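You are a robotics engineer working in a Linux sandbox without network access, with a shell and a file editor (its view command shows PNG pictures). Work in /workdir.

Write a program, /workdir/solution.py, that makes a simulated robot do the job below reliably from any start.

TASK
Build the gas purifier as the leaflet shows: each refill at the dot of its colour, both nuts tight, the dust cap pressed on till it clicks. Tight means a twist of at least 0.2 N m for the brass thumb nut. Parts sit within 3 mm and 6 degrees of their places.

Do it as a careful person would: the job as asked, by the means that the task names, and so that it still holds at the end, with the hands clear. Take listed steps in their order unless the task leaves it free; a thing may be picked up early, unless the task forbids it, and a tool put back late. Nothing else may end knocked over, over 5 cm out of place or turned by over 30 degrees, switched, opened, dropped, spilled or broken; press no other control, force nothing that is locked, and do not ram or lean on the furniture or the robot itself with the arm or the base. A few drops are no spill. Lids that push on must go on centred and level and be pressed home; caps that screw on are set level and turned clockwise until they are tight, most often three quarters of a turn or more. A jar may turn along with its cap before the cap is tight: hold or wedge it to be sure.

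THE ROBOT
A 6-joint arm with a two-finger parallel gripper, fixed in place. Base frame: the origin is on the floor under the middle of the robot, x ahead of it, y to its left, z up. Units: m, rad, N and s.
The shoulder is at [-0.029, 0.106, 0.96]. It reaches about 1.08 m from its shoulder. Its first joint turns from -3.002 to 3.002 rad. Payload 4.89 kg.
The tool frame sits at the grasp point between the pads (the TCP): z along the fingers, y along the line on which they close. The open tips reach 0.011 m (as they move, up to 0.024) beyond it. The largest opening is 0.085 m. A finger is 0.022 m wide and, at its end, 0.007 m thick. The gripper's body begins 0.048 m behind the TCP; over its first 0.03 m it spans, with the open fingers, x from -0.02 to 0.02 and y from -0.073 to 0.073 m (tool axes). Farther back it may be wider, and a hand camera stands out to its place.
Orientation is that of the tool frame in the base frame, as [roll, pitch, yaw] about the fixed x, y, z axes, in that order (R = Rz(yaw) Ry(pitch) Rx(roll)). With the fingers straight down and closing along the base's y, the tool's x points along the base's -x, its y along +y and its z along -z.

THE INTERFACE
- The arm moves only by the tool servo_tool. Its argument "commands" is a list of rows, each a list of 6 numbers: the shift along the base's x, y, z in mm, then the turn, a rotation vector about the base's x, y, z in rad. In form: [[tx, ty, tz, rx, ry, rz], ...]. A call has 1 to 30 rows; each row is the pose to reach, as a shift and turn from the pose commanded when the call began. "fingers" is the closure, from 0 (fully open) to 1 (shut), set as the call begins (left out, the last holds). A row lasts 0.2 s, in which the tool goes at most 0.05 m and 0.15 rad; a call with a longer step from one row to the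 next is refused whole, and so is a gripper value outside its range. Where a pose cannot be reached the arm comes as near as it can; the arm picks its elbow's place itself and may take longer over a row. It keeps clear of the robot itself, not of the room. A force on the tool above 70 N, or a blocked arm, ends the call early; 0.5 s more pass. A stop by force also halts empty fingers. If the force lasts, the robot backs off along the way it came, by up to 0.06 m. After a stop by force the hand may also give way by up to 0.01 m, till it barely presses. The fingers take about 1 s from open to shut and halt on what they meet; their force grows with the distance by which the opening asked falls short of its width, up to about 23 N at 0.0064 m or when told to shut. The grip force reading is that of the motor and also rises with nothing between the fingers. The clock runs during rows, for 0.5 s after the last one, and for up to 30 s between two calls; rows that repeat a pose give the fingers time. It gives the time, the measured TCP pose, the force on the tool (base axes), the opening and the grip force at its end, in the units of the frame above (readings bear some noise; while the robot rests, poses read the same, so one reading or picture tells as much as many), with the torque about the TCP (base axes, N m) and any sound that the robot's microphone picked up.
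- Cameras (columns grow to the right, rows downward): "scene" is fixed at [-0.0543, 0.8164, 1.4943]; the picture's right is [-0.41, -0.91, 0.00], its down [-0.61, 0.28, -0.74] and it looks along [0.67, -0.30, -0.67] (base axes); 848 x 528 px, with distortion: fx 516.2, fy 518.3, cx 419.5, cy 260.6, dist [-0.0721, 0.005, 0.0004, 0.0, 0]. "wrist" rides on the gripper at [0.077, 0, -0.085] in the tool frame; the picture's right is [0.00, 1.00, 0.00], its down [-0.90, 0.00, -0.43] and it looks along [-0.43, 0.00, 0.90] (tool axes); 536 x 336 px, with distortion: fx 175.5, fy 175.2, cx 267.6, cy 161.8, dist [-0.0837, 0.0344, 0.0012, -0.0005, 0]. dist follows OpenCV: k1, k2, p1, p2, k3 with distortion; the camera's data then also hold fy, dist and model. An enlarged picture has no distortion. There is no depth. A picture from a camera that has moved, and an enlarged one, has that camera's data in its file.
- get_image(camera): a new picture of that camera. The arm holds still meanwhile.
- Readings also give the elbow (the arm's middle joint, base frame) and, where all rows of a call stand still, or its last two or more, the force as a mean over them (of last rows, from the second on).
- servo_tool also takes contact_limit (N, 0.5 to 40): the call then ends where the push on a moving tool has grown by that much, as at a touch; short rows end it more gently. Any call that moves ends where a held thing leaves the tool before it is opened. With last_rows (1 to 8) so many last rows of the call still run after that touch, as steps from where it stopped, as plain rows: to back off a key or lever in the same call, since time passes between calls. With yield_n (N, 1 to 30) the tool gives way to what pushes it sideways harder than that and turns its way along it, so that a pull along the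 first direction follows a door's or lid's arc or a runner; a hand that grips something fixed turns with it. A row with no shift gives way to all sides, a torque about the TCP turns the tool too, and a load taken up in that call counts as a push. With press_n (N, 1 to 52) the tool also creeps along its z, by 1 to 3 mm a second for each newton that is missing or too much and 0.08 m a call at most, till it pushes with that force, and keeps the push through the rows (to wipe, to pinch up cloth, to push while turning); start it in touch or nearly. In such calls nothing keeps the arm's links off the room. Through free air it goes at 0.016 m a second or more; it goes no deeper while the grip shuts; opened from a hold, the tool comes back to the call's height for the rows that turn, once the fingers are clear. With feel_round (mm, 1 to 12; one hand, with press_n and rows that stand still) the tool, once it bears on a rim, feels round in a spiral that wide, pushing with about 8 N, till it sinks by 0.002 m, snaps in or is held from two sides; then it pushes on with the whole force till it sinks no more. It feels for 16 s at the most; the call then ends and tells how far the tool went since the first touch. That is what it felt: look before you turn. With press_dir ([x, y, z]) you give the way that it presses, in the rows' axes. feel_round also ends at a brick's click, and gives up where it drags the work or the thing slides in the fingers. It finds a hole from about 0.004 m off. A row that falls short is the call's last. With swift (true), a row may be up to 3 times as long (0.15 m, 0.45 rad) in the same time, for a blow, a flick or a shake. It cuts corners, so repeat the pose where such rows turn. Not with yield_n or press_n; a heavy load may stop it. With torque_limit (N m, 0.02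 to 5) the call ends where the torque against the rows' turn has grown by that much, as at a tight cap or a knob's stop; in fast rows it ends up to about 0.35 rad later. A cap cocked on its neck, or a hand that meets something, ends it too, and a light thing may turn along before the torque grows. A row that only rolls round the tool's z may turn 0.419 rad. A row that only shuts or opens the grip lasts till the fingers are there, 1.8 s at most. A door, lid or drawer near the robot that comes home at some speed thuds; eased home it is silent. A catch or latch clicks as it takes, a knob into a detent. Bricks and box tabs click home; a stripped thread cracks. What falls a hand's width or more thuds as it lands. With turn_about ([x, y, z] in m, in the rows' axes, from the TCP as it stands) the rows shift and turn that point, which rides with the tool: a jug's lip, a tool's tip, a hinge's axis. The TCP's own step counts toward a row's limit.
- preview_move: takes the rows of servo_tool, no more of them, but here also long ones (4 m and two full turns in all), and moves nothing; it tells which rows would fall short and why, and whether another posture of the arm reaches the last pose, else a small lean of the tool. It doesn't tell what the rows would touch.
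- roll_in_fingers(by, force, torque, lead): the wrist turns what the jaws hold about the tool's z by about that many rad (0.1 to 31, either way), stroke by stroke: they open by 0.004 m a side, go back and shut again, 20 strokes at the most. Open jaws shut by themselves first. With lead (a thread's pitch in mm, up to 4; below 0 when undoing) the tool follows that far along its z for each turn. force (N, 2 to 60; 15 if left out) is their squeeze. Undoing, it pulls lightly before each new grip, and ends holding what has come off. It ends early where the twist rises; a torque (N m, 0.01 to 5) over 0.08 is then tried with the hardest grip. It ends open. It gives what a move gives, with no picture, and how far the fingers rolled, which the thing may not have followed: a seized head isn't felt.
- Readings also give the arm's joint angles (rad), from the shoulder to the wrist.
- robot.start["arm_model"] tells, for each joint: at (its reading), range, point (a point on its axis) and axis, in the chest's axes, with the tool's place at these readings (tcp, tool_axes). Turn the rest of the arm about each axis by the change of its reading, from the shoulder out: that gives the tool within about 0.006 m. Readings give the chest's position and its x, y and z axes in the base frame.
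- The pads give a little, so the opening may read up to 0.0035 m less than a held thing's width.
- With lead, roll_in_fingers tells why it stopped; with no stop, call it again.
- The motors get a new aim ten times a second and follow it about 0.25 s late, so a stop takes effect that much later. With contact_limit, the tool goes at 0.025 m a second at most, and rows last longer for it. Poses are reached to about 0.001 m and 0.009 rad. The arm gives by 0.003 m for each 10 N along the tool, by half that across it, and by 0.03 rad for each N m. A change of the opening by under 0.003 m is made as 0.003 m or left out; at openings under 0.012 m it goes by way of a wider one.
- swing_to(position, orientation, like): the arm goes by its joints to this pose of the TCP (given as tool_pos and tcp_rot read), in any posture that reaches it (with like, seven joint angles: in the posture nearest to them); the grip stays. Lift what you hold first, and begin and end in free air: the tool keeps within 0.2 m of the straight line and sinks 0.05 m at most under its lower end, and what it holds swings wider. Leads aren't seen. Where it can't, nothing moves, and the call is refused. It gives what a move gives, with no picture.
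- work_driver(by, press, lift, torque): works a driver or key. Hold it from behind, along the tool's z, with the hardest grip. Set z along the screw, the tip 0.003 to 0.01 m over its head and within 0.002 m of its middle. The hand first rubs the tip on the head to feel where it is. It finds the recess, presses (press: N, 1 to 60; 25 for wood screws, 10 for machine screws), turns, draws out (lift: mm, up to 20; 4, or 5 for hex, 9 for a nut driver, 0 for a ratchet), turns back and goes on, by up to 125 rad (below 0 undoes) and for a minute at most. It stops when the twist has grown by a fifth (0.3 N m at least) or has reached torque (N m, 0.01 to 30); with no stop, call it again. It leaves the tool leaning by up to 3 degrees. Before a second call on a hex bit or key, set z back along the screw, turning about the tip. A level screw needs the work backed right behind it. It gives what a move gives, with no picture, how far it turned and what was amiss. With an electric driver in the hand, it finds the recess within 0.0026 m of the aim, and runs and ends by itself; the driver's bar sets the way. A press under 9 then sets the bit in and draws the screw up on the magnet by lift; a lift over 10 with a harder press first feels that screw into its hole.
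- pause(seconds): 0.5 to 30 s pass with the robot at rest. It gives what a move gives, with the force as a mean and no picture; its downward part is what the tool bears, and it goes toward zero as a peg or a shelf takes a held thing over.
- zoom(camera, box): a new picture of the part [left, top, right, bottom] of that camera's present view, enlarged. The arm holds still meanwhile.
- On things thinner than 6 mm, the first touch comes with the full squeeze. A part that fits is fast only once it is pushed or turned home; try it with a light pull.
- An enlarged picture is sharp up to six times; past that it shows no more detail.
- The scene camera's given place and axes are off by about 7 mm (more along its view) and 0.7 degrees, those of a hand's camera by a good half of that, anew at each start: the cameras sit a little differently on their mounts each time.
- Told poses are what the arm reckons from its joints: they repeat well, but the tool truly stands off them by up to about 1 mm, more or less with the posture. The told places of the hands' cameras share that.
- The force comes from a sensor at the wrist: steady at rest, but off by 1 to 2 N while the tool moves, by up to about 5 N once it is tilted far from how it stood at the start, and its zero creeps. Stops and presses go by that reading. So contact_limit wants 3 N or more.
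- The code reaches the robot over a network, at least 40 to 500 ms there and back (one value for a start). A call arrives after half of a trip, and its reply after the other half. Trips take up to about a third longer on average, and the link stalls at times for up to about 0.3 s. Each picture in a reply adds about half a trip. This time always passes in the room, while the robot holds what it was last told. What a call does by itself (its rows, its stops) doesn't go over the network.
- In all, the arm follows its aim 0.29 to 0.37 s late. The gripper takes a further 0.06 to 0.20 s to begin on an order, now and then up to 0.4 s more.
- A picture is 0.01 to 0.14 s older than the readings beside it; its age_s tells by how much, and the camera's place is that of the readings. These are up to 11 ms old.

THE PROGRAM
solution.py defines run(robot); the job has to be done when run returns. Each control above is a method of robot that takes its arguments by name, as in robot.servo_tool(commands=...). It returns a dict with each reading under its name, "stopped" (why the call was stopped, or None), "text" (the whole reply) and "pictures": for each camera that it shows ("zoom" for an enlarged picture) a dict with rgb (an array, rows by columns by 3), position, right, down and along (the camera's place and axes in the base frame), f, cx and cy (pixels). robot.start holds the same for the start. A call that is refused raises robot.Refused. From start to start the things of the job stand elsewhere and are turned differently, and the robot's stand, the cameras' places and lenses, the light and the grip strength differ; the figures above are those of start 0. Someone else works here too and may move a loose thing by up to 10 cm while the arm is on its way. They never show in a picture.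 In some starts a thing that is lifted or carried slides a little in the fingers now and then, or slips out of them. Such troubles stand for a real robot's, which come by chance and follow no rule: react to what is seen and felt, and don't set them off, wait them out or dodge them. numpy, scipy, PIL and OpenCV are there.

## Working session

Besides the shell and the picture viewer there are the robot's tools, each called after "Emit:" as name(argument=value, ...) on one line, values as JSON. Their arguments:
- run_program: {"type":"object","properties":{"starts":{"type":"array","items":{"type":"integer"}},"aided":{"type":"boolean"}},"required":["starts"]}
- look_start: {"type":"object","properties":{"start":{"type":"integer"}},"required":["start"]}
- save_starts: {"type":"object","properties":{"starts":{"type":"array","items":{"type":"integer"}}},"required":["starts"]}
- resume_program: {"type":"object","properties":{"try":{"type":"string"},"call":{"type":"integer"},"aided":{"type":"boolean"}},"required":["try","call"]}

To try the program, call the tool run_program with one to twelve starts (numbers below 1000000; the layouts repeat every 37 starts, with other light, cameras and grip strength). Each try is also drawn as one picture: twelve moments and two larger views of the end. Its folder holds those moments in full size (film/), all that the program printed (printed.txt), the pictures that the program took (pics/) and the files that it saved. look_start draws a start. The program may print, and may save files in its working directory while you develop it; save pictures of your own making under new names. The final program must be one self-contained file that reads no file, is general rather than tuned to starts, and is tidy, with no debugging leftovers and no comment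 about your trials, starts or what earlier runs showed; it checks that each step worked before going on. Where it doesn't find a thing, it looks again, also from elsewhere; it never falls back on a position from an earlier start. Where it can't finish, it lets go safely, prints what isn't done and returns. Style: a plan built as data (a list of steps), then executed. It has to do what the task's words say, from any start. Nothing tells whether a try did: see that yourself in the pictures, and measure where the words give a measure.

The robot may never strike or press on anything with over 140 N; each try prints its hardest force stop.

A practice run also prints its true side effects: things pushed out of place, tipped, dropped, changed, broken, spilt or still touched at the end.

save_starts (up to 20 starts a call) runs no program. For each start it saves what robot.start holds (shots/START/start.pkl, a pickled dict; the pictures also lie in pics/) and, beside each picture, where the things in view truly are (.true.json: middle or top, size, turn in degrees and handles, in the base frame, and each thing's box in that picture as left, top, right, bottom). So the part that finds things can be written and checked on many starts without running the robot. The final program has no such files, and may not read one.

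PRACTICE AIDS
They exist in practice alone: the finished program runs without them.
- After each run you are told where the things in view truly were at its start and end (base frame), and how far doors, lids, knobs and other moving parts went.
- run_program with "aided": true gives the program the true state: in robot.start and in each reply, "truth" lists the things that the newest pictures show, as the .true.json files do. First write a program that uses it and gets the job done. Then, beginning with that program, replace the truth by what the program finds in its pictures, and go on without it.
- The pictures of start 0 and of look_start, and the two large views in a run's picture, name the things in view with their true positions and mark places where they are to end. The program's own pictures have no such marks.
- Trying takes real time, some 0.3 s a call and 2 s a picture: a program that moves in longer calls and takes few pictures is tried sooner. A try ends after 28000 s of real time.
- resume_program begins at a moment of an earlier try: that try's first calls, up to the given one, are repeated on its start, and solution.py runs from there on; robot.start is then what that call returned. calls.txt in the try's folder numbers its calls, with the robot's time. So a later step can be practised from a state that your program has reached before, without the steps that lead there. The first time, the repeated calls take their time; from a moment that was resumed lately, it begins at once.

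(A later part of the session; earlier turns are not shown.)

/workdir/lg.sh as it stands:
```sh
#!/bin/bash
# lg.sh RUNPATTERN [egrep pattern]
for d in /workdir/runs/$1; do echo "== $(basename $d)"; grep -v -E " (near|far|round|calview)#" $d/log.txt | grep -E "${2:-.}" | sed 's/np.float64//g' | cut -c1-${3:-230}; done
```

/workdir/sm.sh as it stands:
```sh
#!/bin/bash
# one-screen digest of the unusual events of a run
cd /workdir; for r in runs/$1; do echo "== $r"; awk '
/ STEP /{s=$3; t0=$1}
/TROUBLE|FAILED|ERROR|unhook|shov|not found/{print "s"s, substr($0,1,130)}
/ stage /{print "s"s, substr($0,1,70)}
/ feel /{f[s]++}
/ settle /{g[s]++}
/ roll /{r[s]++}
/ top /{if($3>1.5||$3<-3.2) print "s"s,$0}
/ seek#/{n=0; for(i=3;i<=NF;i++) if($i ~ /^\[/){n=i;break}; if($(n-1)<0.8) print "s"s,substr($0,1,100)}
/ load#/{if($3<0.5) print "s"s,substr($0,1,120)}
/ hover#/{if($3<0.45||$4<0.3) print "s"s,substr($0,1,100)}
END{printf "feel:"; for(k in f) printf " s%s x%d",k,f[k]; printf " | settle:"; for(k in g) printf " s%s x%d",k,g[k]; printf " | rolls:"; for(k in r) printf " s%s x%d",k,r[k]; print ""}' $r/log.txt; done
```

```bash
cd /workdir; ./sm.sh '052_*'; for s in 20 21; do ./lg.sh 052_start$s . 150 | awk '/STEP 18/{f=1} f' | grep -v "round#\|near#\|far#\|miss" | head -48 | cut -c1-150; done
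```

```text
== runs/052_start13
s12  830.6 stage (np.float64(1.5376366291483698), -45, [45, 45], np.float6
feel: s16 x1 | settle: s1 x1 s2 x1 s3 x1 | rolls: s17 x4 s18 x3 s19 x1
== runs/052_start17
s2  244.7 seek seal ring not found
s9  620.6 stage (np.float64(7.467859631678828), -135, [45, 45], np.float6
s9  658.7 stage (np.float64(0.2824743527000148), -45, [45, 45], np.float6
s16  997.4 stage (np.float64(15.019862582963995), 0, [24, 22], np.float64(
feel: | settle: s1 x1 s2 x1 s3 x1 | rolls: s17 x3 s18 x3 s19 x1
== runs/052_start20
s8  642.8 stage (np.float64(1.4784181376375851), -105, [15, 15], np.float
s8  685.3 stage (np.float64(0.21565420137202684), -45, [45, 45], np.float
s10  835.9 TROUBLE stopped in row 5: the held thing left the tool; the commanded pose is now the measured one
s10  901.3 stage (np.float64(0.0016430966989750577), -45, [45, 45], np.flo
s11  984.9 stage (np.float64(0.0014218912308157888), -45, [45, 45], np.flo
s12 1067.2 stage (np.float64(1.7389841552780232), -45, [46, 45], np.float6
s13 1171.8 TROUBLE stopped in row 5: the held thing left the tool; the commanded pose is now the measured one
s14 1294.0 TROUBLE stopped in row 4: the held thing left the tool; the commanded pose is now the measured one
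s18 1731.2 TROUBLE stopped in row 11: the held thing left the tool; the commanded pose is now the measured one
feel: s5 x1 s6 x1 | settle: s1 x1 s2 x1 s3 x1 | rolls: s17 x3 s18 x3 s19 x1
== runs/052_start21
s7  510.8 stage (np.float64(16.732166684153245), -105, [30, 15], np.float
s7  550.5 stage (np.float64(0.23558296760437483), -45, [45, 45], np.float
s12  907.8 stage (np.float64(0.001526288028720834), -45, [45, 45], np.floa
s18 1363.1 TROUBLE stopped in row 10: the held thing left the tool; the commanded pose is now the measured one
feel: s0 x1 s9 x3 s10 x1 | settle: s2 x1 s3 x1 | rolls: s17 x3 s18 x3 s19 x2
1710.1 STEP 18 thumb nut at the black end call 840
1717.8 spot thumb nut [((1.71), array([831., 173., 766.]), 0)]
1717.8 ends 5.00 -69.95
1717.8 tumbled 1.14 [831.38 172.69 766.12]
1717.8 seek#266 thumb nut 1.14 [0.34 0.29 1.91] 8.64 0.00
1717.8 carry 0.07 0 -90
1721.3 hover#268 0.98 0.97 [0.02 -0.59 -0.03]
1724.8 down 0.00
1726.5 grip 26.00 29.90 [-0.80 1.10 0.10]
1731.2 TROUBLE stopped in row 11: the held thing left the tool; the commanded pose is now the measured one
1770.2 spot thumb nut [((1.85), array([729., 300., 766.]), 0)]
1783.8 spot thumb nut [((1.7), array([730., 301., 766.]), 0)]
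1783.8 ends 5.00 -71.95
1783.8 tumbled 1.24 [730.01 301.06 766.05]
1783.8 seek#284 thumb nut 1.24 [0.56 0.68 -0.22] 8.56 0.00
1783.8 carry 5.70 0 -90
1788.3 hover#286 0.96 0.96 [0.67 0.88 0.05]
1791.6 down 0.00
1793.2 grip 26.80 29.80 [-0.70 -0.40 0.40]
1797.4 base#287 1.00 [1.00 1.00 1.00] [-0.16 -0.70 0.40] 1.32
1797.4 load#288 0.88 [0.88 0.83 0.19] [-0.15 -0.78 0.09] [-0.02 0.06 -0.00] 26.80
1802.1 load#289 0.91 [0.91 0.88 0.09] [-0.08 -0.77 0.04] [-0.02 0.06 -0.00] 26.80
1802.1 base#290 1.00 [1.00 1.00 1.00] [0.12 0.19 0.37] 0.15
1804.7 lined [-0.35 0.21 20.59]
1807.0 lower [0.08 0.30 7.79] [3.40 0.70 -0.50] [0.07 -0.12 -0.02]
1811.8 nut#291 0.92 [108.47 33.72 165.00] [107.52 33.70 221.85]
1882.8 roll None 0]] | fingers rolled: 18.85 | strokes: 7 [0.06 0.02 -0.01] 39.60
1884.5 nut#292 0.93 [106.84 32.98 162.04] [107.61 33.04 185.45]
1950.0 roll None 0]] | fingers rolled: 15.882 | strokes: 6 [0.07 0.02 -0.01] 39.60
1951.9 nut#293 0.92 [106.99 33.07 159.44] [107.64 32.82 185.05]
1988.2 roll the twist at the wrist rose to the torque asked for 0]] | fingers rolled: 3.159 | strokes: 4 | stopped: the twist at the wrist rose to the
1989.3 nut#294 0.95 [108.58 33.52 158.32] [107.44 33.29 185.95]
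1991.7 STEP 19 first thumb nut still tight call 922
1994.0 nut#295 0.89 [-107.92 34.32 159.55] [-108.20 34.47 221.25]
2009.9 roll the twist at the wrist rose to the torque asked for 0]] | fingers rolled: 0.14 | strokes: 2 | stopped: the twist at the wrist rose to the 
2011.6 nut#296 0.94 [-107.39 34.42 158.69] [-108.31 34.27 187.35]
2014.0 DONE 
1345.8 STEP 18 thumb nut at the black end call 688
1352.3 spot thumb nut [((1.93), array([797., 206., 766.]), 0)]
1352.3 ends 5.00 -72.90
1352.3 tumbled 1.48 [796.51 205.98 765.67]
1352.3 seek#208 thumb nut 1.48 [-0.48 0.72 1.09] 8.62 0.00
1352.3 carry 0.10 0 -100
1355.2 hover#210 0.98 0.95 [-0.13 0.06 0.07]
1357.8 down 0.00
1359.1 grip 26.70 22.10 [0.30 0.10 1.10]
1363.1 heard heard: thud
1363.1 TROUBLE stopped in row 10: the held thing left the tool; the commanded pose is now the measured one
1395.5 spot thumb nut [((1.79), array([728., 325., 765.]), 0)]
1408.7 spot thumb nut [((1.87), array([728., 325., 766.]), 0)]
1408.7 ends 5.00 -73.93
1408.7 tumbled 1.41 [727.83 325.18 765.50]
1408.7 seek#226 thumb nut 1.41 [-0.12 0.34 0.22] 8.46 0.00
1408.7 carry 12.05 0 -90
1413.2 hover#228 0.98 0.99 [-0.01 -0.20 0.02]
1415.8 down 0.00
1417.1 grip 26.70 21.60 [0.60 0.60 1.40]
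1423.1 base#229 1.00 [1.00 1.00 1.00] [0.14 0.41 -0.19] 0.14
1423.1 load#230 0.88 [0.88 0.87 0.27] [-0.21 0.03 -0.09] [-0.01 -0.09 -0.00] 26.70
1426.6 load#231 0.88 [0.88 0.84 0.29] [-0.16 0.07 -0.13] [-0.01 -0.06 0.00] 26.70
1426.6 base#232 1.00 [1.00 1.00 1.00] [-0.07 0.06 0.25] 0.31
1428.6 lined [-0.12 -0.21 20.58]
1430.8 lower [-0.15 0.21 7.18] [0.10 0.40 1.20] [-0.06 -0.02 0.01]
1434.6 nut#233 0.93 [107.88 33.47 165.52] [108.12 34.08 222.33]
1502.0 roll None 0]] | fingers rolled: 19.199 | strokes: 7 [-0.07 0.00 -0.02] 40.30
1503.5 nut#234 0.89 [107.83 33.85 162.46] [107.97 34.24 183.23]
1566.6 roll None 0]] | fingers rolled: 15.708 | strokes: 6 [-0.10 0.02 -0.01] 40.30
1568.1 nut#235 0.88 [107.98 33.86 159.64] [107.90 33.48 183.83]
1606.3 roll the twist at the wrist rose to the torque asked for 0]] | fingers rolled: 4.433 | strokes: 4 | stopped: the twist at the wrist rose to the
1607.8 nut#236 0.93 [108.13 33.62 159.03] [108.09 33.54 186.63]
1609.6 STEP 19 first thumb nut still tight call 770
1613.4 nut#237 0.88 [-108.15 33.47 159.13] [-108.72 34.55 221.43]
1698.9 roll None 0]] | fingers rolled: 10.455 | strokes: 10 [-0.09 0.02 -0.01] 40.30
1700.4 nut#238 0.90 [-108.25 33.68 158.92] [-108.18 33.88 186.73]
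1750.5 roll the twist at the wrist rose to the torque asked for 0]] | fingers rolled: 4.538 | strokes: 7 | stopped: the twist at the wrist rose to the
1752.0 nut#239 0.94 [-108.16 33.53 159.14] [-108.19 33.57 186.53]
1753.9 DONE 
```

```bash
cd /workdir; ./lg.sh 052_start21 . 170 | awk '/STEP 9 /{f=1} /STEP 11 /{f=0} /STEP 0 /{g=1} /STEP 1 /{g=0} f||g' | grep -v "round#\|near#\|far#\|tumbled\|spot" | cut -c1-170;  ./lg.sh 052_start17 . 170 | awk '/STEP 16 /{f=1} /STEP 17 /{f=0} /STEP 2 /{g=1} /STEP 3 /{g=0} f||g' | grep  "seek\|spot\|stage\|grip\|set\|carry" | cut -c1-170
```

```text
  49.7 STEP 0 dust cap on the port call 42
  87.5 ends 40.55 -2.93
  87.5 seek#22 dust cap 1.40 [-0.22 0.49 -0.18] 8.41 0.00
  87.5 carry 4.84 -10 -70
  94.4 hover#24 0.98 1.00 [0.08 0.29 0.26]
  97.2 down 0.00
  98.5 grip 14.90 22.00 [-0.30 0.30 -0.20]
 106.3 base#25 1.00 [1.00 1.00 1.00] [-0.12 0.12 -0.02] -0.38
 106.3 load#26 0.92 [0.92 0.26 0.17] [-0.31 0.05 -0.04] [-0.01 -0.03 0.00] 14.90
 114.4 load#27 0.76 [0.41 0.16 0.31 0.51 0.34 0.29] [0.44 0.06 0.12] [0.00 -14.88 -0.00] 14.90
 114.4 base#28 1.00 [1.00 1.00 1.00] [-0.37 0.23 0.01] 0.72
 117.1 miss 1.04 0.07
 118.2 miss 0.59 0.10
 118.2 lined [0.38 -0.41 15.26]
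 119.2 lower [0.68 -0.07 15.36] [-2.20 -4.40 1.10] [0.36 -0.21 -0.05]
 136.5 feel 2, -0.0002, 1.0]]
 137.2 lower [0.49 -2.32 14.86] [-0.20 0.20 -0.30] [-0.03 -0.02 0.00]
 138.4 load#29 0.65 [0.65 0.63 0.36] [0.85 -0.01 0.08] [-0.00 -0.06 0.00] 14.90
 138.4 base#30 1.00 [1.00 1.00 0.00] [0.21 -0.43 -0.05] 2.71
 140.5 miss 1.20 0.07
 141.6 miss 0.54 0.09
 141.6 lined [0.46 -0.23 14.09]
 143.3 lower [0.58 -0.29 4.89] [0.00 0.00 1.10] [-0.09 0.00 0.05]
 145.6 press 30.20 [-1.40 1.70 11.40]
 147.9 heard heard: snap
 147.9 press 28.20 [-3.70 1.40 18.70]
 661.4 STEP 9 black refill at its dot call 391
 667.3 seek#122 black refill 1.00 [0.42 1.99 -2.70] -0.26 0.00
 667.3 carry 2.14 -15 -130
 670.7 hover#124 0.78 0.89 [0.45 -0.11 -0.39]
 674.3 down 0.00
 675.6 grip 23.60 21.20 [-0.10 0.50 1.00]
 680.8 base#125 1.00 [1.00 1.00 1.00] [0.61 -0.11 0.25] 0.32
 680.8 load#126 0.63 [0.51 0.42 0.56 0.63 0.57 0.41] [2.52 0.06 9.27] [-0.01 0.15 0.00] 23.60
 688.5 load#127 0.55 [0.50 0.45 0.51 0.53 0.55 0.36] [2.32 -0.01 10.59] [-0.04 -0.57 0.01] 23.60
 688.5 base#128 1.00 [1.00 1.00 1.00] [-0.42 -0.05 -0.09] 0.06
 691.2 miss 0.42 0.07
 691.2 lined [0.19 0.37 14.53]
 692.9 lower [0.16 0.16 8.92] [0.40 1.30 1.00] [-0.13 0.03 -0.03]
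 710.2 feel 2, -0.0001, 1.0]]
 711.4 lower [-0.45 -1.08 7.85] [0.30 2.90 1.00] [0.08 -0.01 -0.01]
 712.8 load#129 0.60 [0.36 0.45 0.48 0.30 0.33 0.40] [1.35 0.20 9.14] [-0.08 -6.69 0.02] 23.60
 712.8 base#130 1.00 [1.00 1.00 1.00] [0.19 0.22 0.11] -0.16
 715.8 miss 1.26 0.07
 716.9 miss 0.59 0.08
 716.9 lined [0.06 0.56 14.21]
 718.5 lower [0.01 0.54 9.41] [0.30 0.20 1.20] [-0.07 -0.03 0.01]
 735.8 feel 2, -0.0002, 1.0]]
 736.9 lower [-0.11 0.95 8.31] [0.30 1.10 0.80] [-0.12 -0.06 -0.02]
 738.4 load#131 0.53 [0.37 0.39 0.20 0.28 0.36 0.44] [0.02 -0.03 9.08] [0.02 -8.06 -0.00] 23.60
 738.4 base#132 1.00 [1.00 1.00 1.00] [-0.28 -0.01 0.02] 0.16
 740.9 miss 1.17 0.11
 742.0 miss 0.67 0.13
 742.0 lined [-0.08 -0.59 14.65]
 743.5 lower [-0.16 -0.55 8.45] [0.30 0.50 1.40] [-0.02 -0.05 0.01]
 760.8 feel 0.0, 1.0]]
 762.0 lower [0.16 -2.81 7.16] [-0.20 3.90 1.20] [0.07 0.00 -0.01]
 768.3 top -2.16 [0.00 0.80 1.10]
 769.4 STEP 10 sleeve at the blue dot call 435
 774.9 seek#134 sleeve 1.00 [-0.07 0.71 -0.28] 7.91 0.00
 774.9 carry 3.13 -15 -50
 780.0 hover#136 0.65 0.65 [-0.53 -0.03 0.19]
 783.9 down 0.00
 785.8 grip 35.30 21.90 [-0.10 1.00 0.60]
 791.5 base#137 1.00 [1.00 1.00 1.00] [0.17 -0.24 0.01] -0.45
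 791.5 load#138 0.56 [0.56 0.54 0.56 0.53 0.51 0.56] [-0.30 -0.21 0.07] [0.07 0.01 -0.02] 34.70
 797.3 load#139 0.57 [0.57 0.39 0.56 0.53 0.51 0.55] [-0.30 -0.31 0.09] [-0.00 -0.25 -0.00] 34.70
 797.3 base#140 1.00 [1.00 1.00 1.00] [0.03 -0.00 -0.04] 0.10
 800.4 miss 0.25 0.14
 800.4 lined [0.15 -0.07 93.81]
 808.3 lower [0.23 0.95 18.52] [0.60 1.60 1.50] [-0.02 -0.04 0.06]
 825.6 feel 1, -0.0002, 1.0]]
 826.7 lower [-1.62 1.15 17.10] [1.90 0.60 1.20] [-0.11 -0.08 0.02]
 831.0 load#141 0.59 [0.54 0.54 0.54 0.58 0.52 0.59] [4.98 -0.43 13.76] [0.10 0.58 -0.03] 34.70
 831.0 base#142 1.00 [1.00 1.00 1.00] [-0.24 -0.07 0.09] 0.08
 833.7 miss 0.78 0.11
 833.7 lined [0.64 0.31 93.08]
 842.7 lower [0.26 -0.44 2.48] [0.40 0.60 1.80] [-0.13 0.03 0.03]
 849.3 top -1.74 [-0.10 0.90 1.80]
 222.0 spot seal ring [((1.78), array([275., 610., 768.]), 0)]
 222.0 seek#44 seal ring 1.25 [-0.55 -0.21 -0.41] 16.22 0.00
 244.7 spot seal ring []
 244.7 seek seal ring not found
 260.5 spot seal ring [((1.62), array([266., 579., 764.]), 0)]
 266.0 spot seal ring [((1.67), array([266., 579., 764.]), 13)]
 266.0 seek#54 seal ring 1.22 [-0.02 0.05 0.74] 7.78 13.26
 266.0 carry 0.44 0 -90
 280.3 grip 18.90 43.90 [-0.20 -1.40 4.70]
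 296.5 settle -40.00 [np.float32(11.319323), np.float32(9.922902)]
 997.4 spot clamp bar [((1.17), array([585., 229., 766.]), 1)]
 997.4 seek#184 clamp bar 1.39 [-1.75 -0.72 -1.43] -0.49 46.40
 997.4 stage ((15.019862582963995), 0, [24, 22], (1.0), array([854.,  95., 758.]), array([ 0.00000000e+00, -8.67361738e-16,  1.97202504e+01]))
1013.6 grip 33.90 43.70 [-0.40 -2.10 0.20]
1024.1 set 25.39
1034.2 spot clamp bar [((1.77), array([854.,  95., 754.]), 0)]
1034.2 seek#189 clamp bar 1.33 [0.26 -0.05 -6.68] -1.85 1.49
1034.2 carry 1.76 0 180
1043.9 grip 32.00 43.80 [0.00 0.50 0.10]
```

```bash
cd /workdir; wc -l src/*.py; ls
```

```text
Run 041: topple cause was NOT a pivot: base.pose lost orthonormality (x3 per see_base) -> seat 20 mm off. FIXED. Beware pose@inverse(pose) feedback loops.
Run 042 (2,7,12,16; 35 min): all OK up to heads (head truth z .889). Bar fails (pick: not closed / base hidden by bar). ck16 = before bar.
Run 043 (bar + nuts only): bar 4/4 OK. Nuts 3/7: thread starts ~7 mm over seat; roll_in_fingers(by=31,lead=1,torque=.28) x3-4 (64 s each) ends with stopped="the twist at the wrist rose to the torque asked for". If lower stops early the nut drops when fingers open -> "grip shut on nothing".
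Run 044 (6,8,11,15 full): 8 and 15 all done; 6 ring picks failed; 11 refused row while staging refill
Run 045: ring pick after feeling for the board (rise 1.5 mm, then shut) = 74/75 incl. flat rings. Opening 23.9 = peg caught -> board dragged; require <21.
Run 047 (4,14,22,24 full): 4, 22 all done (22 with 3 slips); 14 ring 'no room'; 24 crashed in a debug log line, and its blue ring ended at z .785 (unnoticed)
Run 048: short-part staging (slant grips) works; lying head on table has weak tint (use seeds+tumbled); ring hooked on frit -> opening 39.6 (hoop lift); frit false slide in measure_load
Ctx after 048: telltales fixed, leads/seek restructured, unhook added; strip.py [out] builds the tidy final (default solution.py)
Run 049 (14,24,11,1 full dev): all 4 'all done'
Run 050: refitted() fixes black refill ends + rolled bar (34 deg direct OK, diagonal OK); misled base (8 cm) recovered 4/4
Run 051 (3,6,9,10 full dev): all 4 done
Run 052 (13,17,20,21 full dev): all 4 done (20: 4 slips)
   196 src/10_geometry.py
   166 src/20_things.py
   164 src/30_arm.py
   124 src/40_views.py
   118 src/45_fitting.py
   304 src/50_planning.py
    99 src/55_depth.py
    34 src/60_finding.py
   216 src/62_search.py
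   243 src/65_scout.py
   248 src/70_handler.py
   308 src/75_builder.py
    24 src/80_plan.py
    13 src/90_run.py
    66 src/dev_aided.py
    34 src/dev_ckpt.py
    39 src/dev_collect.py
     2 src/dev_layout.py
    22 src/dev_log.py
    20 src/dev_run.py
    37 src/dev_survey.py
    55 src/dev_x.py
    45 src/explore_lib.py
  2577 total
build.sh
dev.sh
g.py
lg.sh
m1.py
m2.py
m3.py
maps
mont.py
mz.py
off.py
pics
rect.py
runs
seq.py
shots
show.py
sm.sh
solution.py
src
src_old31
src_old38
src_old47
src_old48
start0
strip.py
t1.py
v
```

```bash
cd /workdir; cat src/10_geometry.py src/20_things.py src/30_arm.py
```

```text
"""Builds the gas purifier in the order of its leaflet.

The job is a list of steps (PLAN). For each step the part is found with the cameras, gripped,
measured in the fingers, set in place by sight and touch, and checked there.
"""
from contextlib import suppress
from dataclasses import dataclass, field, replace
from functools import cached_property, lru_cache
from itertools import product

import cv2
import numpy as np
from scipy import ndimage
from scipy.spatial import ConvexHull, KDTree
from scipy.spatial.transform import Rotation

MM = 0.001
DEG = np.pi / 180
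X, Y, Z = np.eye(3)


class Trouble(Exception):
    """An action did not go as it should."""


# ---------------------------------------------------------------------------------------------
# Geometry
# ---------------------------------------------------------------------------------------------

def norm(v):
    return np.sqrt((v * v).sum(-1))


def unit(v):
    return v / (norm(v)[..., None] + 1e-12)


def cross(a, b):
    return a[..., [1, 2, 0]] * b[..., [2, 0, 1]] - a[..., [2, 0, 1]] * b[..., [1, 2, 0]]


def wrap(angle):
    return (angle + np.pi) % (2 * np.pi) - np.pi


def heading(angle):
    return np.array([np.cos(angle), np.sin(angle), 0.0])


def bearing(v):
    return np.arctan2(v[1], v[0])


def angle_between(a, b):
    return np.arctan2(norm(cross(a, b)), a @ b)


def turn(vector):
    return cv2.Rodrigues(np.asarray(vector, float))[0]


def turn_vector(matrix):
    return Rotation.from_matrix(matrix).as_rotvec()


def swing(a, b):
    """The least turn that takes the direction a to b."""
    axis = cross(a, b)
    if norm(axis) < 1e-9:
        axis = cross(a, X if abs(a[0]) < 0.9 else Y)
    return turn(unit(axis) * angle_between(a, b))


def frame(origin=(0, 0, 0), axes=np.eye(3)):
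    pose = np.eye(4)
    pose[:3, :3], pose[:3, 3] = axes, origin
    return pose


def axes_from(x, z):
    x = unit(x - z * (x @ z))
    return np.stack([x, cross(z, x), z], 1)


def inverse(pose):
    return frame(-pose[:3, 3] @ pose[:3, :3], pose[:3, :3].T)


def apply(pose, points):
    return np.asarray(points) @ pose[:3, :3].T + pose[:3, 3]


def shifted(pose, by):
    return frame(pose[:3, 3] + by, pose[:3, :3])


def turned(pose, rotation, about):
    return frame(about + rotation @ (pose[:3, 3] - about), rotation @ pose[:3, :3])


def circle(centre, radius, count=None):
    """Points and tangents of a circle about the z axis."""
    angle = np.linspace(0, 2 * np.pi, count or int(np.clip(radius / (0.3 * MM), 16, 60)), False)
    cos, sin = np.cos(angle), np.sin(angle)
    return centre + radius * np.stack([cos, sin, 0 * cos], 1), np.stack([-sin, cos, 0 * cos], 1)


def line(start, end):
    """Points and tangents of a straight line."""
    count = int(np.clip(norm(end - start) / (2 * MM), 2, 40))
    points = start + ((np.arange(count) + 0.5) / count)[:, None] * (end - start)
    return points, np.tile(unit(end - start), (count, 1))


def slab(start, step, half):
    """Where the rays start + t * step enter and leave the range from -half to half."""
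    step = np.where(np.abs(step) < 1e-9, 1e-9, step)
    a, b = (-half - start) / step, (half - start) / step
    return np.minimum(a, b), np.maximum(a, b)


class Box:
    """A box, given by its ranges in mm, turned about its middle."""

    def __init__(self, x, y, z, rotation=(0, 0, 0)):
        ranges = np.array([x, y, z]) * MM
        self.pose = frame(ranges.mean(1), turn(rotation))
        self.half = np.abs(ranges[:, 1] - ranges[:, 0]) / 2
        self.back = inverse(self.pose)
        self.corners = apply(self.pose, (np.indices((2, 2, 2)).reshape(3, 8).T * 2 - 1) * self.half)

    def distance(self, points):
        out = np.abs(apply(self.back, points)) - self.half
        return norm(np.maximum(out, 0)) + np.minimum(out.max(-1), 0)

    def blocks(self, points, eye, margin):
        start = apply(self.back, points)
        enter, leave = slab(start, apply(self.back, eye) - start, self.half + margin)
        return np.minimum(leave.min(-1), 1) > np.maximum(enter.max(-1), 0)

    def edges(self, eye):
        return [line(self.corners[a], self.corners[a | bit])
                for a in range(8) for bit in (1, 2, 4) if not a & bit]

    def skin(self, spacing):
        grids = [np.linspace(-h, h, int(np.ceil(2 * h / spacing)) + 1) for h in self.half]
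        points = np.stack(np.meshgrid(*grids), -1).reshape(-1, 3)
        return apply(self.pose, points[np.isclose(np.abs(points), self.half).any(1)])


class Tube:
    """An upright cylinder, with a bore or without; sizes in mm."""

    def __init__(self, radius, z, at=(0, 0), bore=0):
        self.radius, self.bore = radius * MM, bore * MM
        self.middle = np.array([*at, (z[0] + z[1]) / 2]) * MM
        self.half = (z[1] - z[0]) / 2 * MM
        self.corners = np.concatenate([circle(self.middle + s * self.half * Z, self.radius, 16)[0]
                                       for s in (-1, 1)])

    def distance(self, points):
        local = points - self.middle
        out = np.stack([norm(local[..., :2]) - self.radius, np.abs(local[..., 2]) - self.half], -1)
        return norm(np.maximum(out, 0)) + np.minimum(out.max(-1), 0)

    def blocks(self, points, eye, margin):
        start, step = points - self.middle, eye - points
        speed = (step[:, :2] ** 2).sum(1) + 1e-12
        nearest = -(start[:, :2] * step[:, :2]).sum(1) / speed
        miss = norm(start[:, :2] + nearest[:, None] * step[:, :2])

        def within(radius):
            width = np.sqrt(np.maximum(radius ** 2 - miss ** 2, 0) / speed)
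            return nearest - width, nearest + width

        enter, leave = slab(start[:, 2], step[:, 2], self.half + margin)
        near, far = within(self.radius + margin)
        enter, leave = np.maximum(np.maximum(enter, near), 0), np.minimum(np.minimum(leave, far), 1)
        near, far = within(max(self.bore - margin, 0) if self.bore else 0)
        return (leave > enter) & ((enter < near) | (leave > far))

    def edges(self, eye):
        ends = [self.middle - self.half * Z, self.middle + self.half * Z]
        found = [circle(end, r) for end in ends for r in (self.radius, self.bore) if r]
        level = (eye - self.middle) * [1, 1, 0]
        if norm(level) > 1.05 * self.radius:
            for side in (-1, 1):
                angle = bearing(level) + side * np.arccos(self.radius / norm(level))
                found.append(line(*(end + self.radius * heading(angle) for end in ends)))
        return found

    def skin(self, spacing):
        heights = np.linspace(-self.half, self.half, int(np.ceil(2 * self.half / spacing)) + 1)
        count = int(2 * np.pi * self.radius / spacing) + 6
        return np.concatenate([circle(self.middle + z * Z, self.radius, count)[0] for z in heights])



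# ---------------------------------------------------------------------------------------------
# The things on the bench
# ---------------------------------------------------------------------------------------------

def ramp(value, low, high):
    return np.clip((value - low) / (high - low), 0, 1)


def hue(angle, spread, weakest, strongest=9):
    """A rule that rates a pixel by the angle and the strength of its redness and blueness."""
    def rule(light, red, blue):
        off, strength = np.abs(wrap(np.arctan2(blue, red) - angle * DEG)) / DEG, np.hypot(red, blue)
        return (ramp(off, 1.3 * spread, 0.7 * spread) * ramp(strength, 0.7 * weakest, 1.3 * weakest)
                * ramp(strength, 1.15 * strongest, 0.85 * strongest))
    return rule


BLUE, GREEN, TEAL, RED = hue(122, 22, 0.35), hue(215, 20, 0.33), hue(170, 18, 0.35), hue(-6, 18, 0.35)
BRONZE, BRASS, YELLOW = hue(-45, 28, 0.09, 0.42), hue(-70, 16, 0.36, 0.92), hue(-82, 12, 0.82)


def black_tint(light, red, blue):
    return ramp(light, -0.8, -1.15) * ramp(np.hypot(red, blue - 0.07), 0.25, 0.12)


def glass_tint(light, red, blue):
    return ramp(-red - 0.55 * blue, 0.025, 0.075) * ramp(np.hypot(red, blue), 0.3, 0.2)


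def steel_tint(light, red, blue):
    return ramp(light, -0.8, -0.4) * ramp(blue, 0.015, 0.045) * ramp(np.hypot(red, blue), 0.2, 0.13)




@dataclass(frozen=True)
class Hold:
    """How a part is gripped from above, in mm and degrees."""
    width: float
    pinch: float            # the height on its axis that lies between the pads
    bite: float             # how far the fingertips reach past that
    tilt: float             # how far the hand may lean
    top: float              # the height at which the fingertips feel its top,
    gap: float = 13         # with this opening between them
    give: float = 0         # how much wider it is before it is squeezed


@dataclass(eq=False)
class Kind:
    """A sort of thing. Its frame has the origin under its middle and z upward, as it is built in."""
    name: str
    solids: list
    hold: Hold = None
    tint: object = None
    body: tuple = None      # radius and range of the cylinder that bears the tint, in mm
    skirt: float = 0        # how far the thing goes on below that cylinder, in mm
    drawn: list = None
    marks: list = ()
    telltales: list = ()    # edges by which its ends are told apart
    holder: list = ()       # what it first sits on, on its board
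    channels: np.ndarray = field(default_factory=lambda: np.eye(3) / np.sqrt(3))
    clear: bool = False
    either_end: bool = False
    round: bool = True

    @cached_property
    def corners(self):
        return np.concatenate([solid.corners for solid in self.solids])

    @cached_property
    def middle(self):
        return (self.corners.min(0) + self.corners.max(0)) / 2

    @cached_property
    def extent(self):
        return norm(self.corners - self.middle).max()

    @cached_property
    def height(self):
        return self.corners[:, 2].max()

    @cached_property
    def short(self):
        return self.extent < 25 * MM

    @cached_property
    def axis(self):
        return Z if self.round else X

    @cached_property
    def centre(self):
        """The middle of the tinted body."""
        return self.middle + (np.mean(self.body[1:]) * MM - self.middle @ self.axis) * self.axis

    @cached_property
    def skin(self):
        return np.concatenate([solid.skin(5 * MM) for solid in self.solids])

    def distance(self, points):
        return np.min([solid.distance(points) for solid in self.solids], 0)

    def edges(self, eye):
        solids = self.solids if self.drawn is None else self.drawn
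        return [edge for solid in solids for edge in solid.edges(eye)] + list(self.marks)


@dataclass(eq=False)
class Thing:
    kind: Kind
    pose: np.ndarray
    built_in: bool = False

    @property
    def middle(self):
        return apply(self.pose, self.kind.middle)

    @property
    def corners(self):
        return apply(self.pose, self.kind.corners)

    @property
    def upright(self):
        return (abs(self.pose[2, 2]) if self.kind.either_end else self.pose[2, 2]) > 0.85

    def near_line(self, other, eye):
        ray = unit(other.middle - eye)
        return norm(cross(self.middle - eye, ray)) < self.kind.extent + other.kind.extent


def rim(x, y, z, radius):
    return circle(np.array([x, y, z]) * MM, radius * MM, 40)


PLATE, BOSS_TOP, SPIGOT_TOP, STUD_TOP = 26, 40, 61, 175
COLUMNS, ROW, PORT = (-60, 0, 60), 34, (92, 2)
DOTS = np.array([(x, 0, PLATE) for x in COLUMNS]) * MM
POSTS = [solid for x in (-108, 108)
         for solid in (Tube(6, (PLATE, 146), (x, ROW)), Tube(3, (146, STUD_TOP), (x, ROW)))]
BOSSES = [solid for x in COLUMNS for solid in (Tube(13.7, (PLATE, BOSS_TOP - 2), (x, ROW)),
                                               Tube(4, (BOSS_TOP - 2, SPIGOT_TOP), (x, ROW)))]
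BASE = Kind("base", [Box((-124, 124), (-12, 74), (0, PLATE)), Tube(6, (PLATE, 42), PORT),
                     Box((-141, -124), (24, 38), (5, 19)), *POSTS, *BOSSES],
            drawn=[], marks=[rim(x, 0, PLATE, 6.75) for x in COLUMNS], round=False)

CAP = Kind("dust cap", [Tube(7.5, (0, 15))], Hold(15, 10, 5, 15, 15, 0), YELLOW, (7.5, 0, 16),
           telltales=[rim(0, 0, 11.3, 7.55)], holder=[Tube(2.5, (0, 8))])
RING = Kind("seal ring", [Tube(20, (0, 5), bore=14.5)], Hold(18.5, 2.5, 2.3, 0, 5, give=21), RED, (20, 0, 5),
            holder=[Tube(17, (-7, 0)), Tube(13.5, (0, 4))], either_end=True)
FRIT = Kind("frit", [Tube(12.4, (0, 9), bore=4.2)], Hold(24.5, 5, 3.5, 5, 9), BRONZE, (12.4, 0, 9),
            drawn=[Tube(12.4, (0.8, 8.2), bore=4.2)], holder=[Tube(7, (-6, 0)), Tube(3, (0, 5))], either_end=True)
REFILLS = [Kind(f"{colour} refill", [Tube(12, (0, 69)), Tube(10, (69, 72))], Hold(24, 58, 12, 15, 72), tint, (12, 14, 72), 14,
                drawn=[Tube(12, (0, 14)), Tube(12, (14, 68.7))], marks=[rim(0, 0, 72, 10), rim(0, 0, 0, 4.6)])
           for colour, tint in (("blue", BLUE), ("green", GREEN), ("black", black_tint))]
SLEEVE = Kind("sleeve", [Tube(18, (0, 102.5), bore=15)], Hold(35.5, 88, 12, 15, 102, 28), glass_tint, (18, 0, 102.5),
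              drawn=[Tube(18, (0.8, 101.7), bore=15.3)], channels=np.array([(0.4, 0.4, 0.4), (-2.2, 3.4, -1.2)]).T,
              clear=True, either_end=True)
HEAD = Kind("sleeve head", [Tube(14, (0, 8)), Tube(18, (8, 20)), Tube(2, (20, 28))], Hold(35.5, 14, 4, 5, 20),
            steel_tint, (18, 8, 20), 3, drawn=[Tube(18, (8, 20))],
            telltales=[rim(0, 0, 20, 3.7), rim(0, 0, 2.7, 14.3), rim(0, 0, 5.3, 14.3)], holder=[Tube(16, (0, 3))])
BAR = Kind("clamp bar", [Box((-122, 122), (-16, 16), (0, 12))], Hold(32, 6, 4, 0, 12), TEAL, (16, -122, 122),
           marks=[rim(x, 0, 12, 3.25 if abs(x) > 100 else 4.6) for x in (-108, *COLUMNS, 108)], round=False)
NUT = Kind("thumb nut", [Tube(6.7, (0, 4)), Tube(13.5, (4, 14), bore=3.4)], Hold(26.8, 9, 4, 0, 14), BRASS, (13.5, 4, 14),
           drawn=[Tube(13.45, (4.4, 13.9), bore=3.4)], telltales=[rim(0, 0, -0.5, 7), rim(0, 0, 4, 7.2)],
           holder=[Tube(2.5, (0, 8))])

# ---------------------------------------------------------------------------------------------
# The arm and the hand
# ---------------------------------------------------------------------------------------------

FULL_OPENING = 85 * MM
ROW_SHIFT, ROW_TURN = 48 * MM, 0.145
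LINK_RADIUS = 48 * MM
FINGERS_AND_PALM = 11


def fingertip(opening):
    """How far the fingertips reach beyond the TCP."""
    return np.sqrt((57.15 * MM) ** 2 - (opening / 2 - 5.2 * MM) ** 2) - 32.4 * MM


def link(start, end, half_width):
    """A finger's link between two (y, z) points, in mm."""
    start, end = np.array(start), np.array(end)
    (y, z), half = (start + end) / 2, norm(end - start) / 2 + 4
    return Box((-half_width, half_width), (y - half, y + half), (z - 6, z + 6),
               bearing(end - start) * X)


@lru_cache(None)
def hand_solids(opening_mm):
    """The hand in the tool frame: fingers and palm first, then the body and the camera."""
    half, tip = opening_mm / 2, fingertip(opening_mm * MM) / MM
    knuckle_y, knuckle_z = (np.interp(opening_mm, (0, 38, 85), v)
                            for v in ((57, 62, 63.5), (-65, -75, -89)))
    solids = []
    for s in (-1, 1):
        solids += [Box((-11, 11), (s * half, s * (half + 7)), (tip - 38, tip)),
                   Box((-8, 8), (s * (half + 7), s * (half + 13.5)), (tip - 45, tip - 6)),
                   link((s * (half + 7.5), tip - 44), (s * (half + 26), tip - 50), 14),
                   link((s * (half + 26), tip - 50), (s * knuckle_y, knuckle_z), 14),
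                   link((s * 12.7, -79), (s * (half + 7.5), tip - 44), 19)]
    return solids + [Box((-15, 15), (-42, 42), (-103, -50)),
                     Tube(38, (-190, -103)),
                     Box((-55, -31), (-15, 15), (-123, -85)),
                     Box((34, 74), (-6, 6), (-121, -110), -25 * DEG * Y),
                     Box((68, 94), (-14, 14), (-114, -87), -25 * DEG * Y)]


@lru_cache(None)
def hand_corners(opening_mm):
    return np.concatenate([solid.corners for solid in hand_solids(opening_mm)])


class Linkage:
    """The arm's inverse kinematics, in the elbow-up posture in which it starts."""

    def __init__(self, start):
        model = start["arm_model"]
        point, across = np.array(model["point"]), np.array(model["axis"][1])

        def gap(a, b):
            return norm(cross(b - a, across))

        self.root = point[0] + start["chest position"]
        self.upper, self.fore = gap(point[1], point[3]), gap(point[3], point[4])
        self.offset, self.wrist = (point[5] - point[0]) @ across, abs((point[6] - point[5]) @ model["axis"][5])
        self.hand = abs((model["tcp"] - point[5]) @ model["axis"][6])
        self.roll_limit = model["range"][6][1] - 0.1

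    def solve(self, tool):
        """(first joint, last joint, points along the arm), or None where the pose is out of reach."""
        x, z = tool[:3, 0], tool[:3, 2]
        centre = tool[:3, 3] - self.hand * z - self.root
        if norm(centre[:2]) < 0.27:
            return None
        first = bearing(centre) - np.arcsin(self.offset / norm(centre[:2]))
        out, across = heading(first), heading(first + np.pi / 2)
        if abs(z @ across) > 0.9:
            return None
        pivot = unit(cross(z, across))
        wrist = centre - self.wrist * pivot - self.offset * across
        span = norm(wrist)
        last = np.arctan2(-x @ cross(z, pivot), -x @ pivot)
        if not 0.25 < span < self.upper + self.fore - 12 * MM or abs(last) > self.roll_limit:
            return None
        lean = np.arctan2(wrist @ out, wrist[2]) - np.arccos(
            (self.upper ** 2 + span ** 2 - self.fore ** 2) / (2 * self.upper * span))
        elbow = self.upper * (np.sin(lean) * out + np.cos(lean) * Z)
        knee = wrist + self.offset * across
        bones = [(elbow, wrist), (wrist - 0.02 * across, knee), (knee - 0.02 * pivot, centre),
                 (centre - 0.02 * z, centre + 0.03 * z)]
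        points = [a + (b - a) * np.arange(count + 1)[:, None] / count for (a, b), count in zip(bones, (16, 6, 5, 2))]
        return first, last, np.concatenate(points) + self.root

    def blend(self, start, end):
        """The straight way between two poses, as a function; the wrist keeps within its range."""
        leans = [swing(-Z, pose[:3, 2]) for pose in (start, end)]
        spins = [bearing(lean.T @ pose[:3, 0]) for lean, pose in zip(leans, (start, end))]
        spin = wrap(spins[1] - spins[0])
        a, b = self.solve(start), self.solve(end)
        if a and b:
            spin += 2 * np.pi * np.round((b[0] - a[0] - b[1] + a[1] - spin) / (2 * np.pi))
        lean_a, lean_b = (turn_vector(lean) for lean in leans)

        def at(s):
            axes = turn(lean_a + s * (lean_b - lean_a)) @ axes_from(heading(spins[0] + s * spin), -Z)
            return frame(start[:3, 3] + s * (end[:3, 3] - start[:3, 3]), axes)

        stages = [at(s)[:3, :3] for s in np.linspace(0, 1, 7)]
        fastest = max(norm(turn_vector(b @ a.T)) for a, b in zip(stages, stages[1:]))
        return at, norm(end[:3, 3] - start[:3, 3]), 6.1 * fastest

    def rows(self, way, shift=ROW_SHIFT, rotation=ROW_TURN):
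        """Poses along a list of waypoints, a row's length apart at most."""
        poses = []
        for start, end in zip(way, way[1:]):
            at, length, angle = self.blend(start, end)
            count = int(np.ceil(max(length / shift, angle / rotation) - 1e-6))
            poses += [at(k / count) for k in range(1, count + 1)]
        return poses or way[-1:]


class Arm:
    """Moves the robot and keeps its latest readings."""

    def __init__(self, robot):
        self.robot = robot
        self.linkage = Linkage(robot.start)
        self.clicks = 0
        self.read(robot.start)

    def read(self, reply):
        self.reply = reply
        self.tool = frame(reply["tool_pos"], Rotation.from_euler("xyz", reply["tcp_rot"]).as_matrix())
        self.opening = reply["opening"]
        self.force, self.torque = np.array(reply["contact_force"]), np.array(reply["torque"])
        sounds = " ".join(text for text in reply["text"].splitlines() if text.startswith("heard"))
        self.clicks += "snap" in sounds or "click" in sounds
        log("heard", sounds, only=bool(sounds))
        return reply["stopped"]

    def run_rows(self, poses, opening=None, **options):
        """Goes through the poses; returns why it stopped early, or None."""
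        if opening is not None:
            options["fingers"] = float(np.clip(1 - opening / FULL_OPENING, 0, 1))
        origin = self.tool
        for first in range(0, len(poses), 30):
            batch = poses[first:first + 30]
            commands = [[*((pose - origin)[:3, 3] / MM).tolist(),
                         *turn_vector(pose[:3, :3] @ origin[:3, :3].T).tolist()] for pose in batch]
            stopped = self.read(self.robot.servo_tool(commands=commands, **options))
            if stopped:
                return stopped
            origin = batch[-1]
        return None

    def move(self, *way, shift=ROW_SHIFT, rest=1, **options):
        poses = self.linkage.rows([self.tool, *way], shift)
        return self.run_rows(poses + poses[-1:] * rest, **options)

    def press(self, force, rows=6, circling=0.0, **options):
        """Pushes straight down with that force, on the spot or going round in a circle of that radius."""
        poses = [shifted(self.tool, circling * heading(k * np.pi / 4)) for k in range(rows)] + [self.tool] * 2
        return self.run_rows(poses, press_n=force, press_dir=[0, 0, -1], **options)

    def set_fingers(self, opening):
        return self.run_rows([self.tool], opening)
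```

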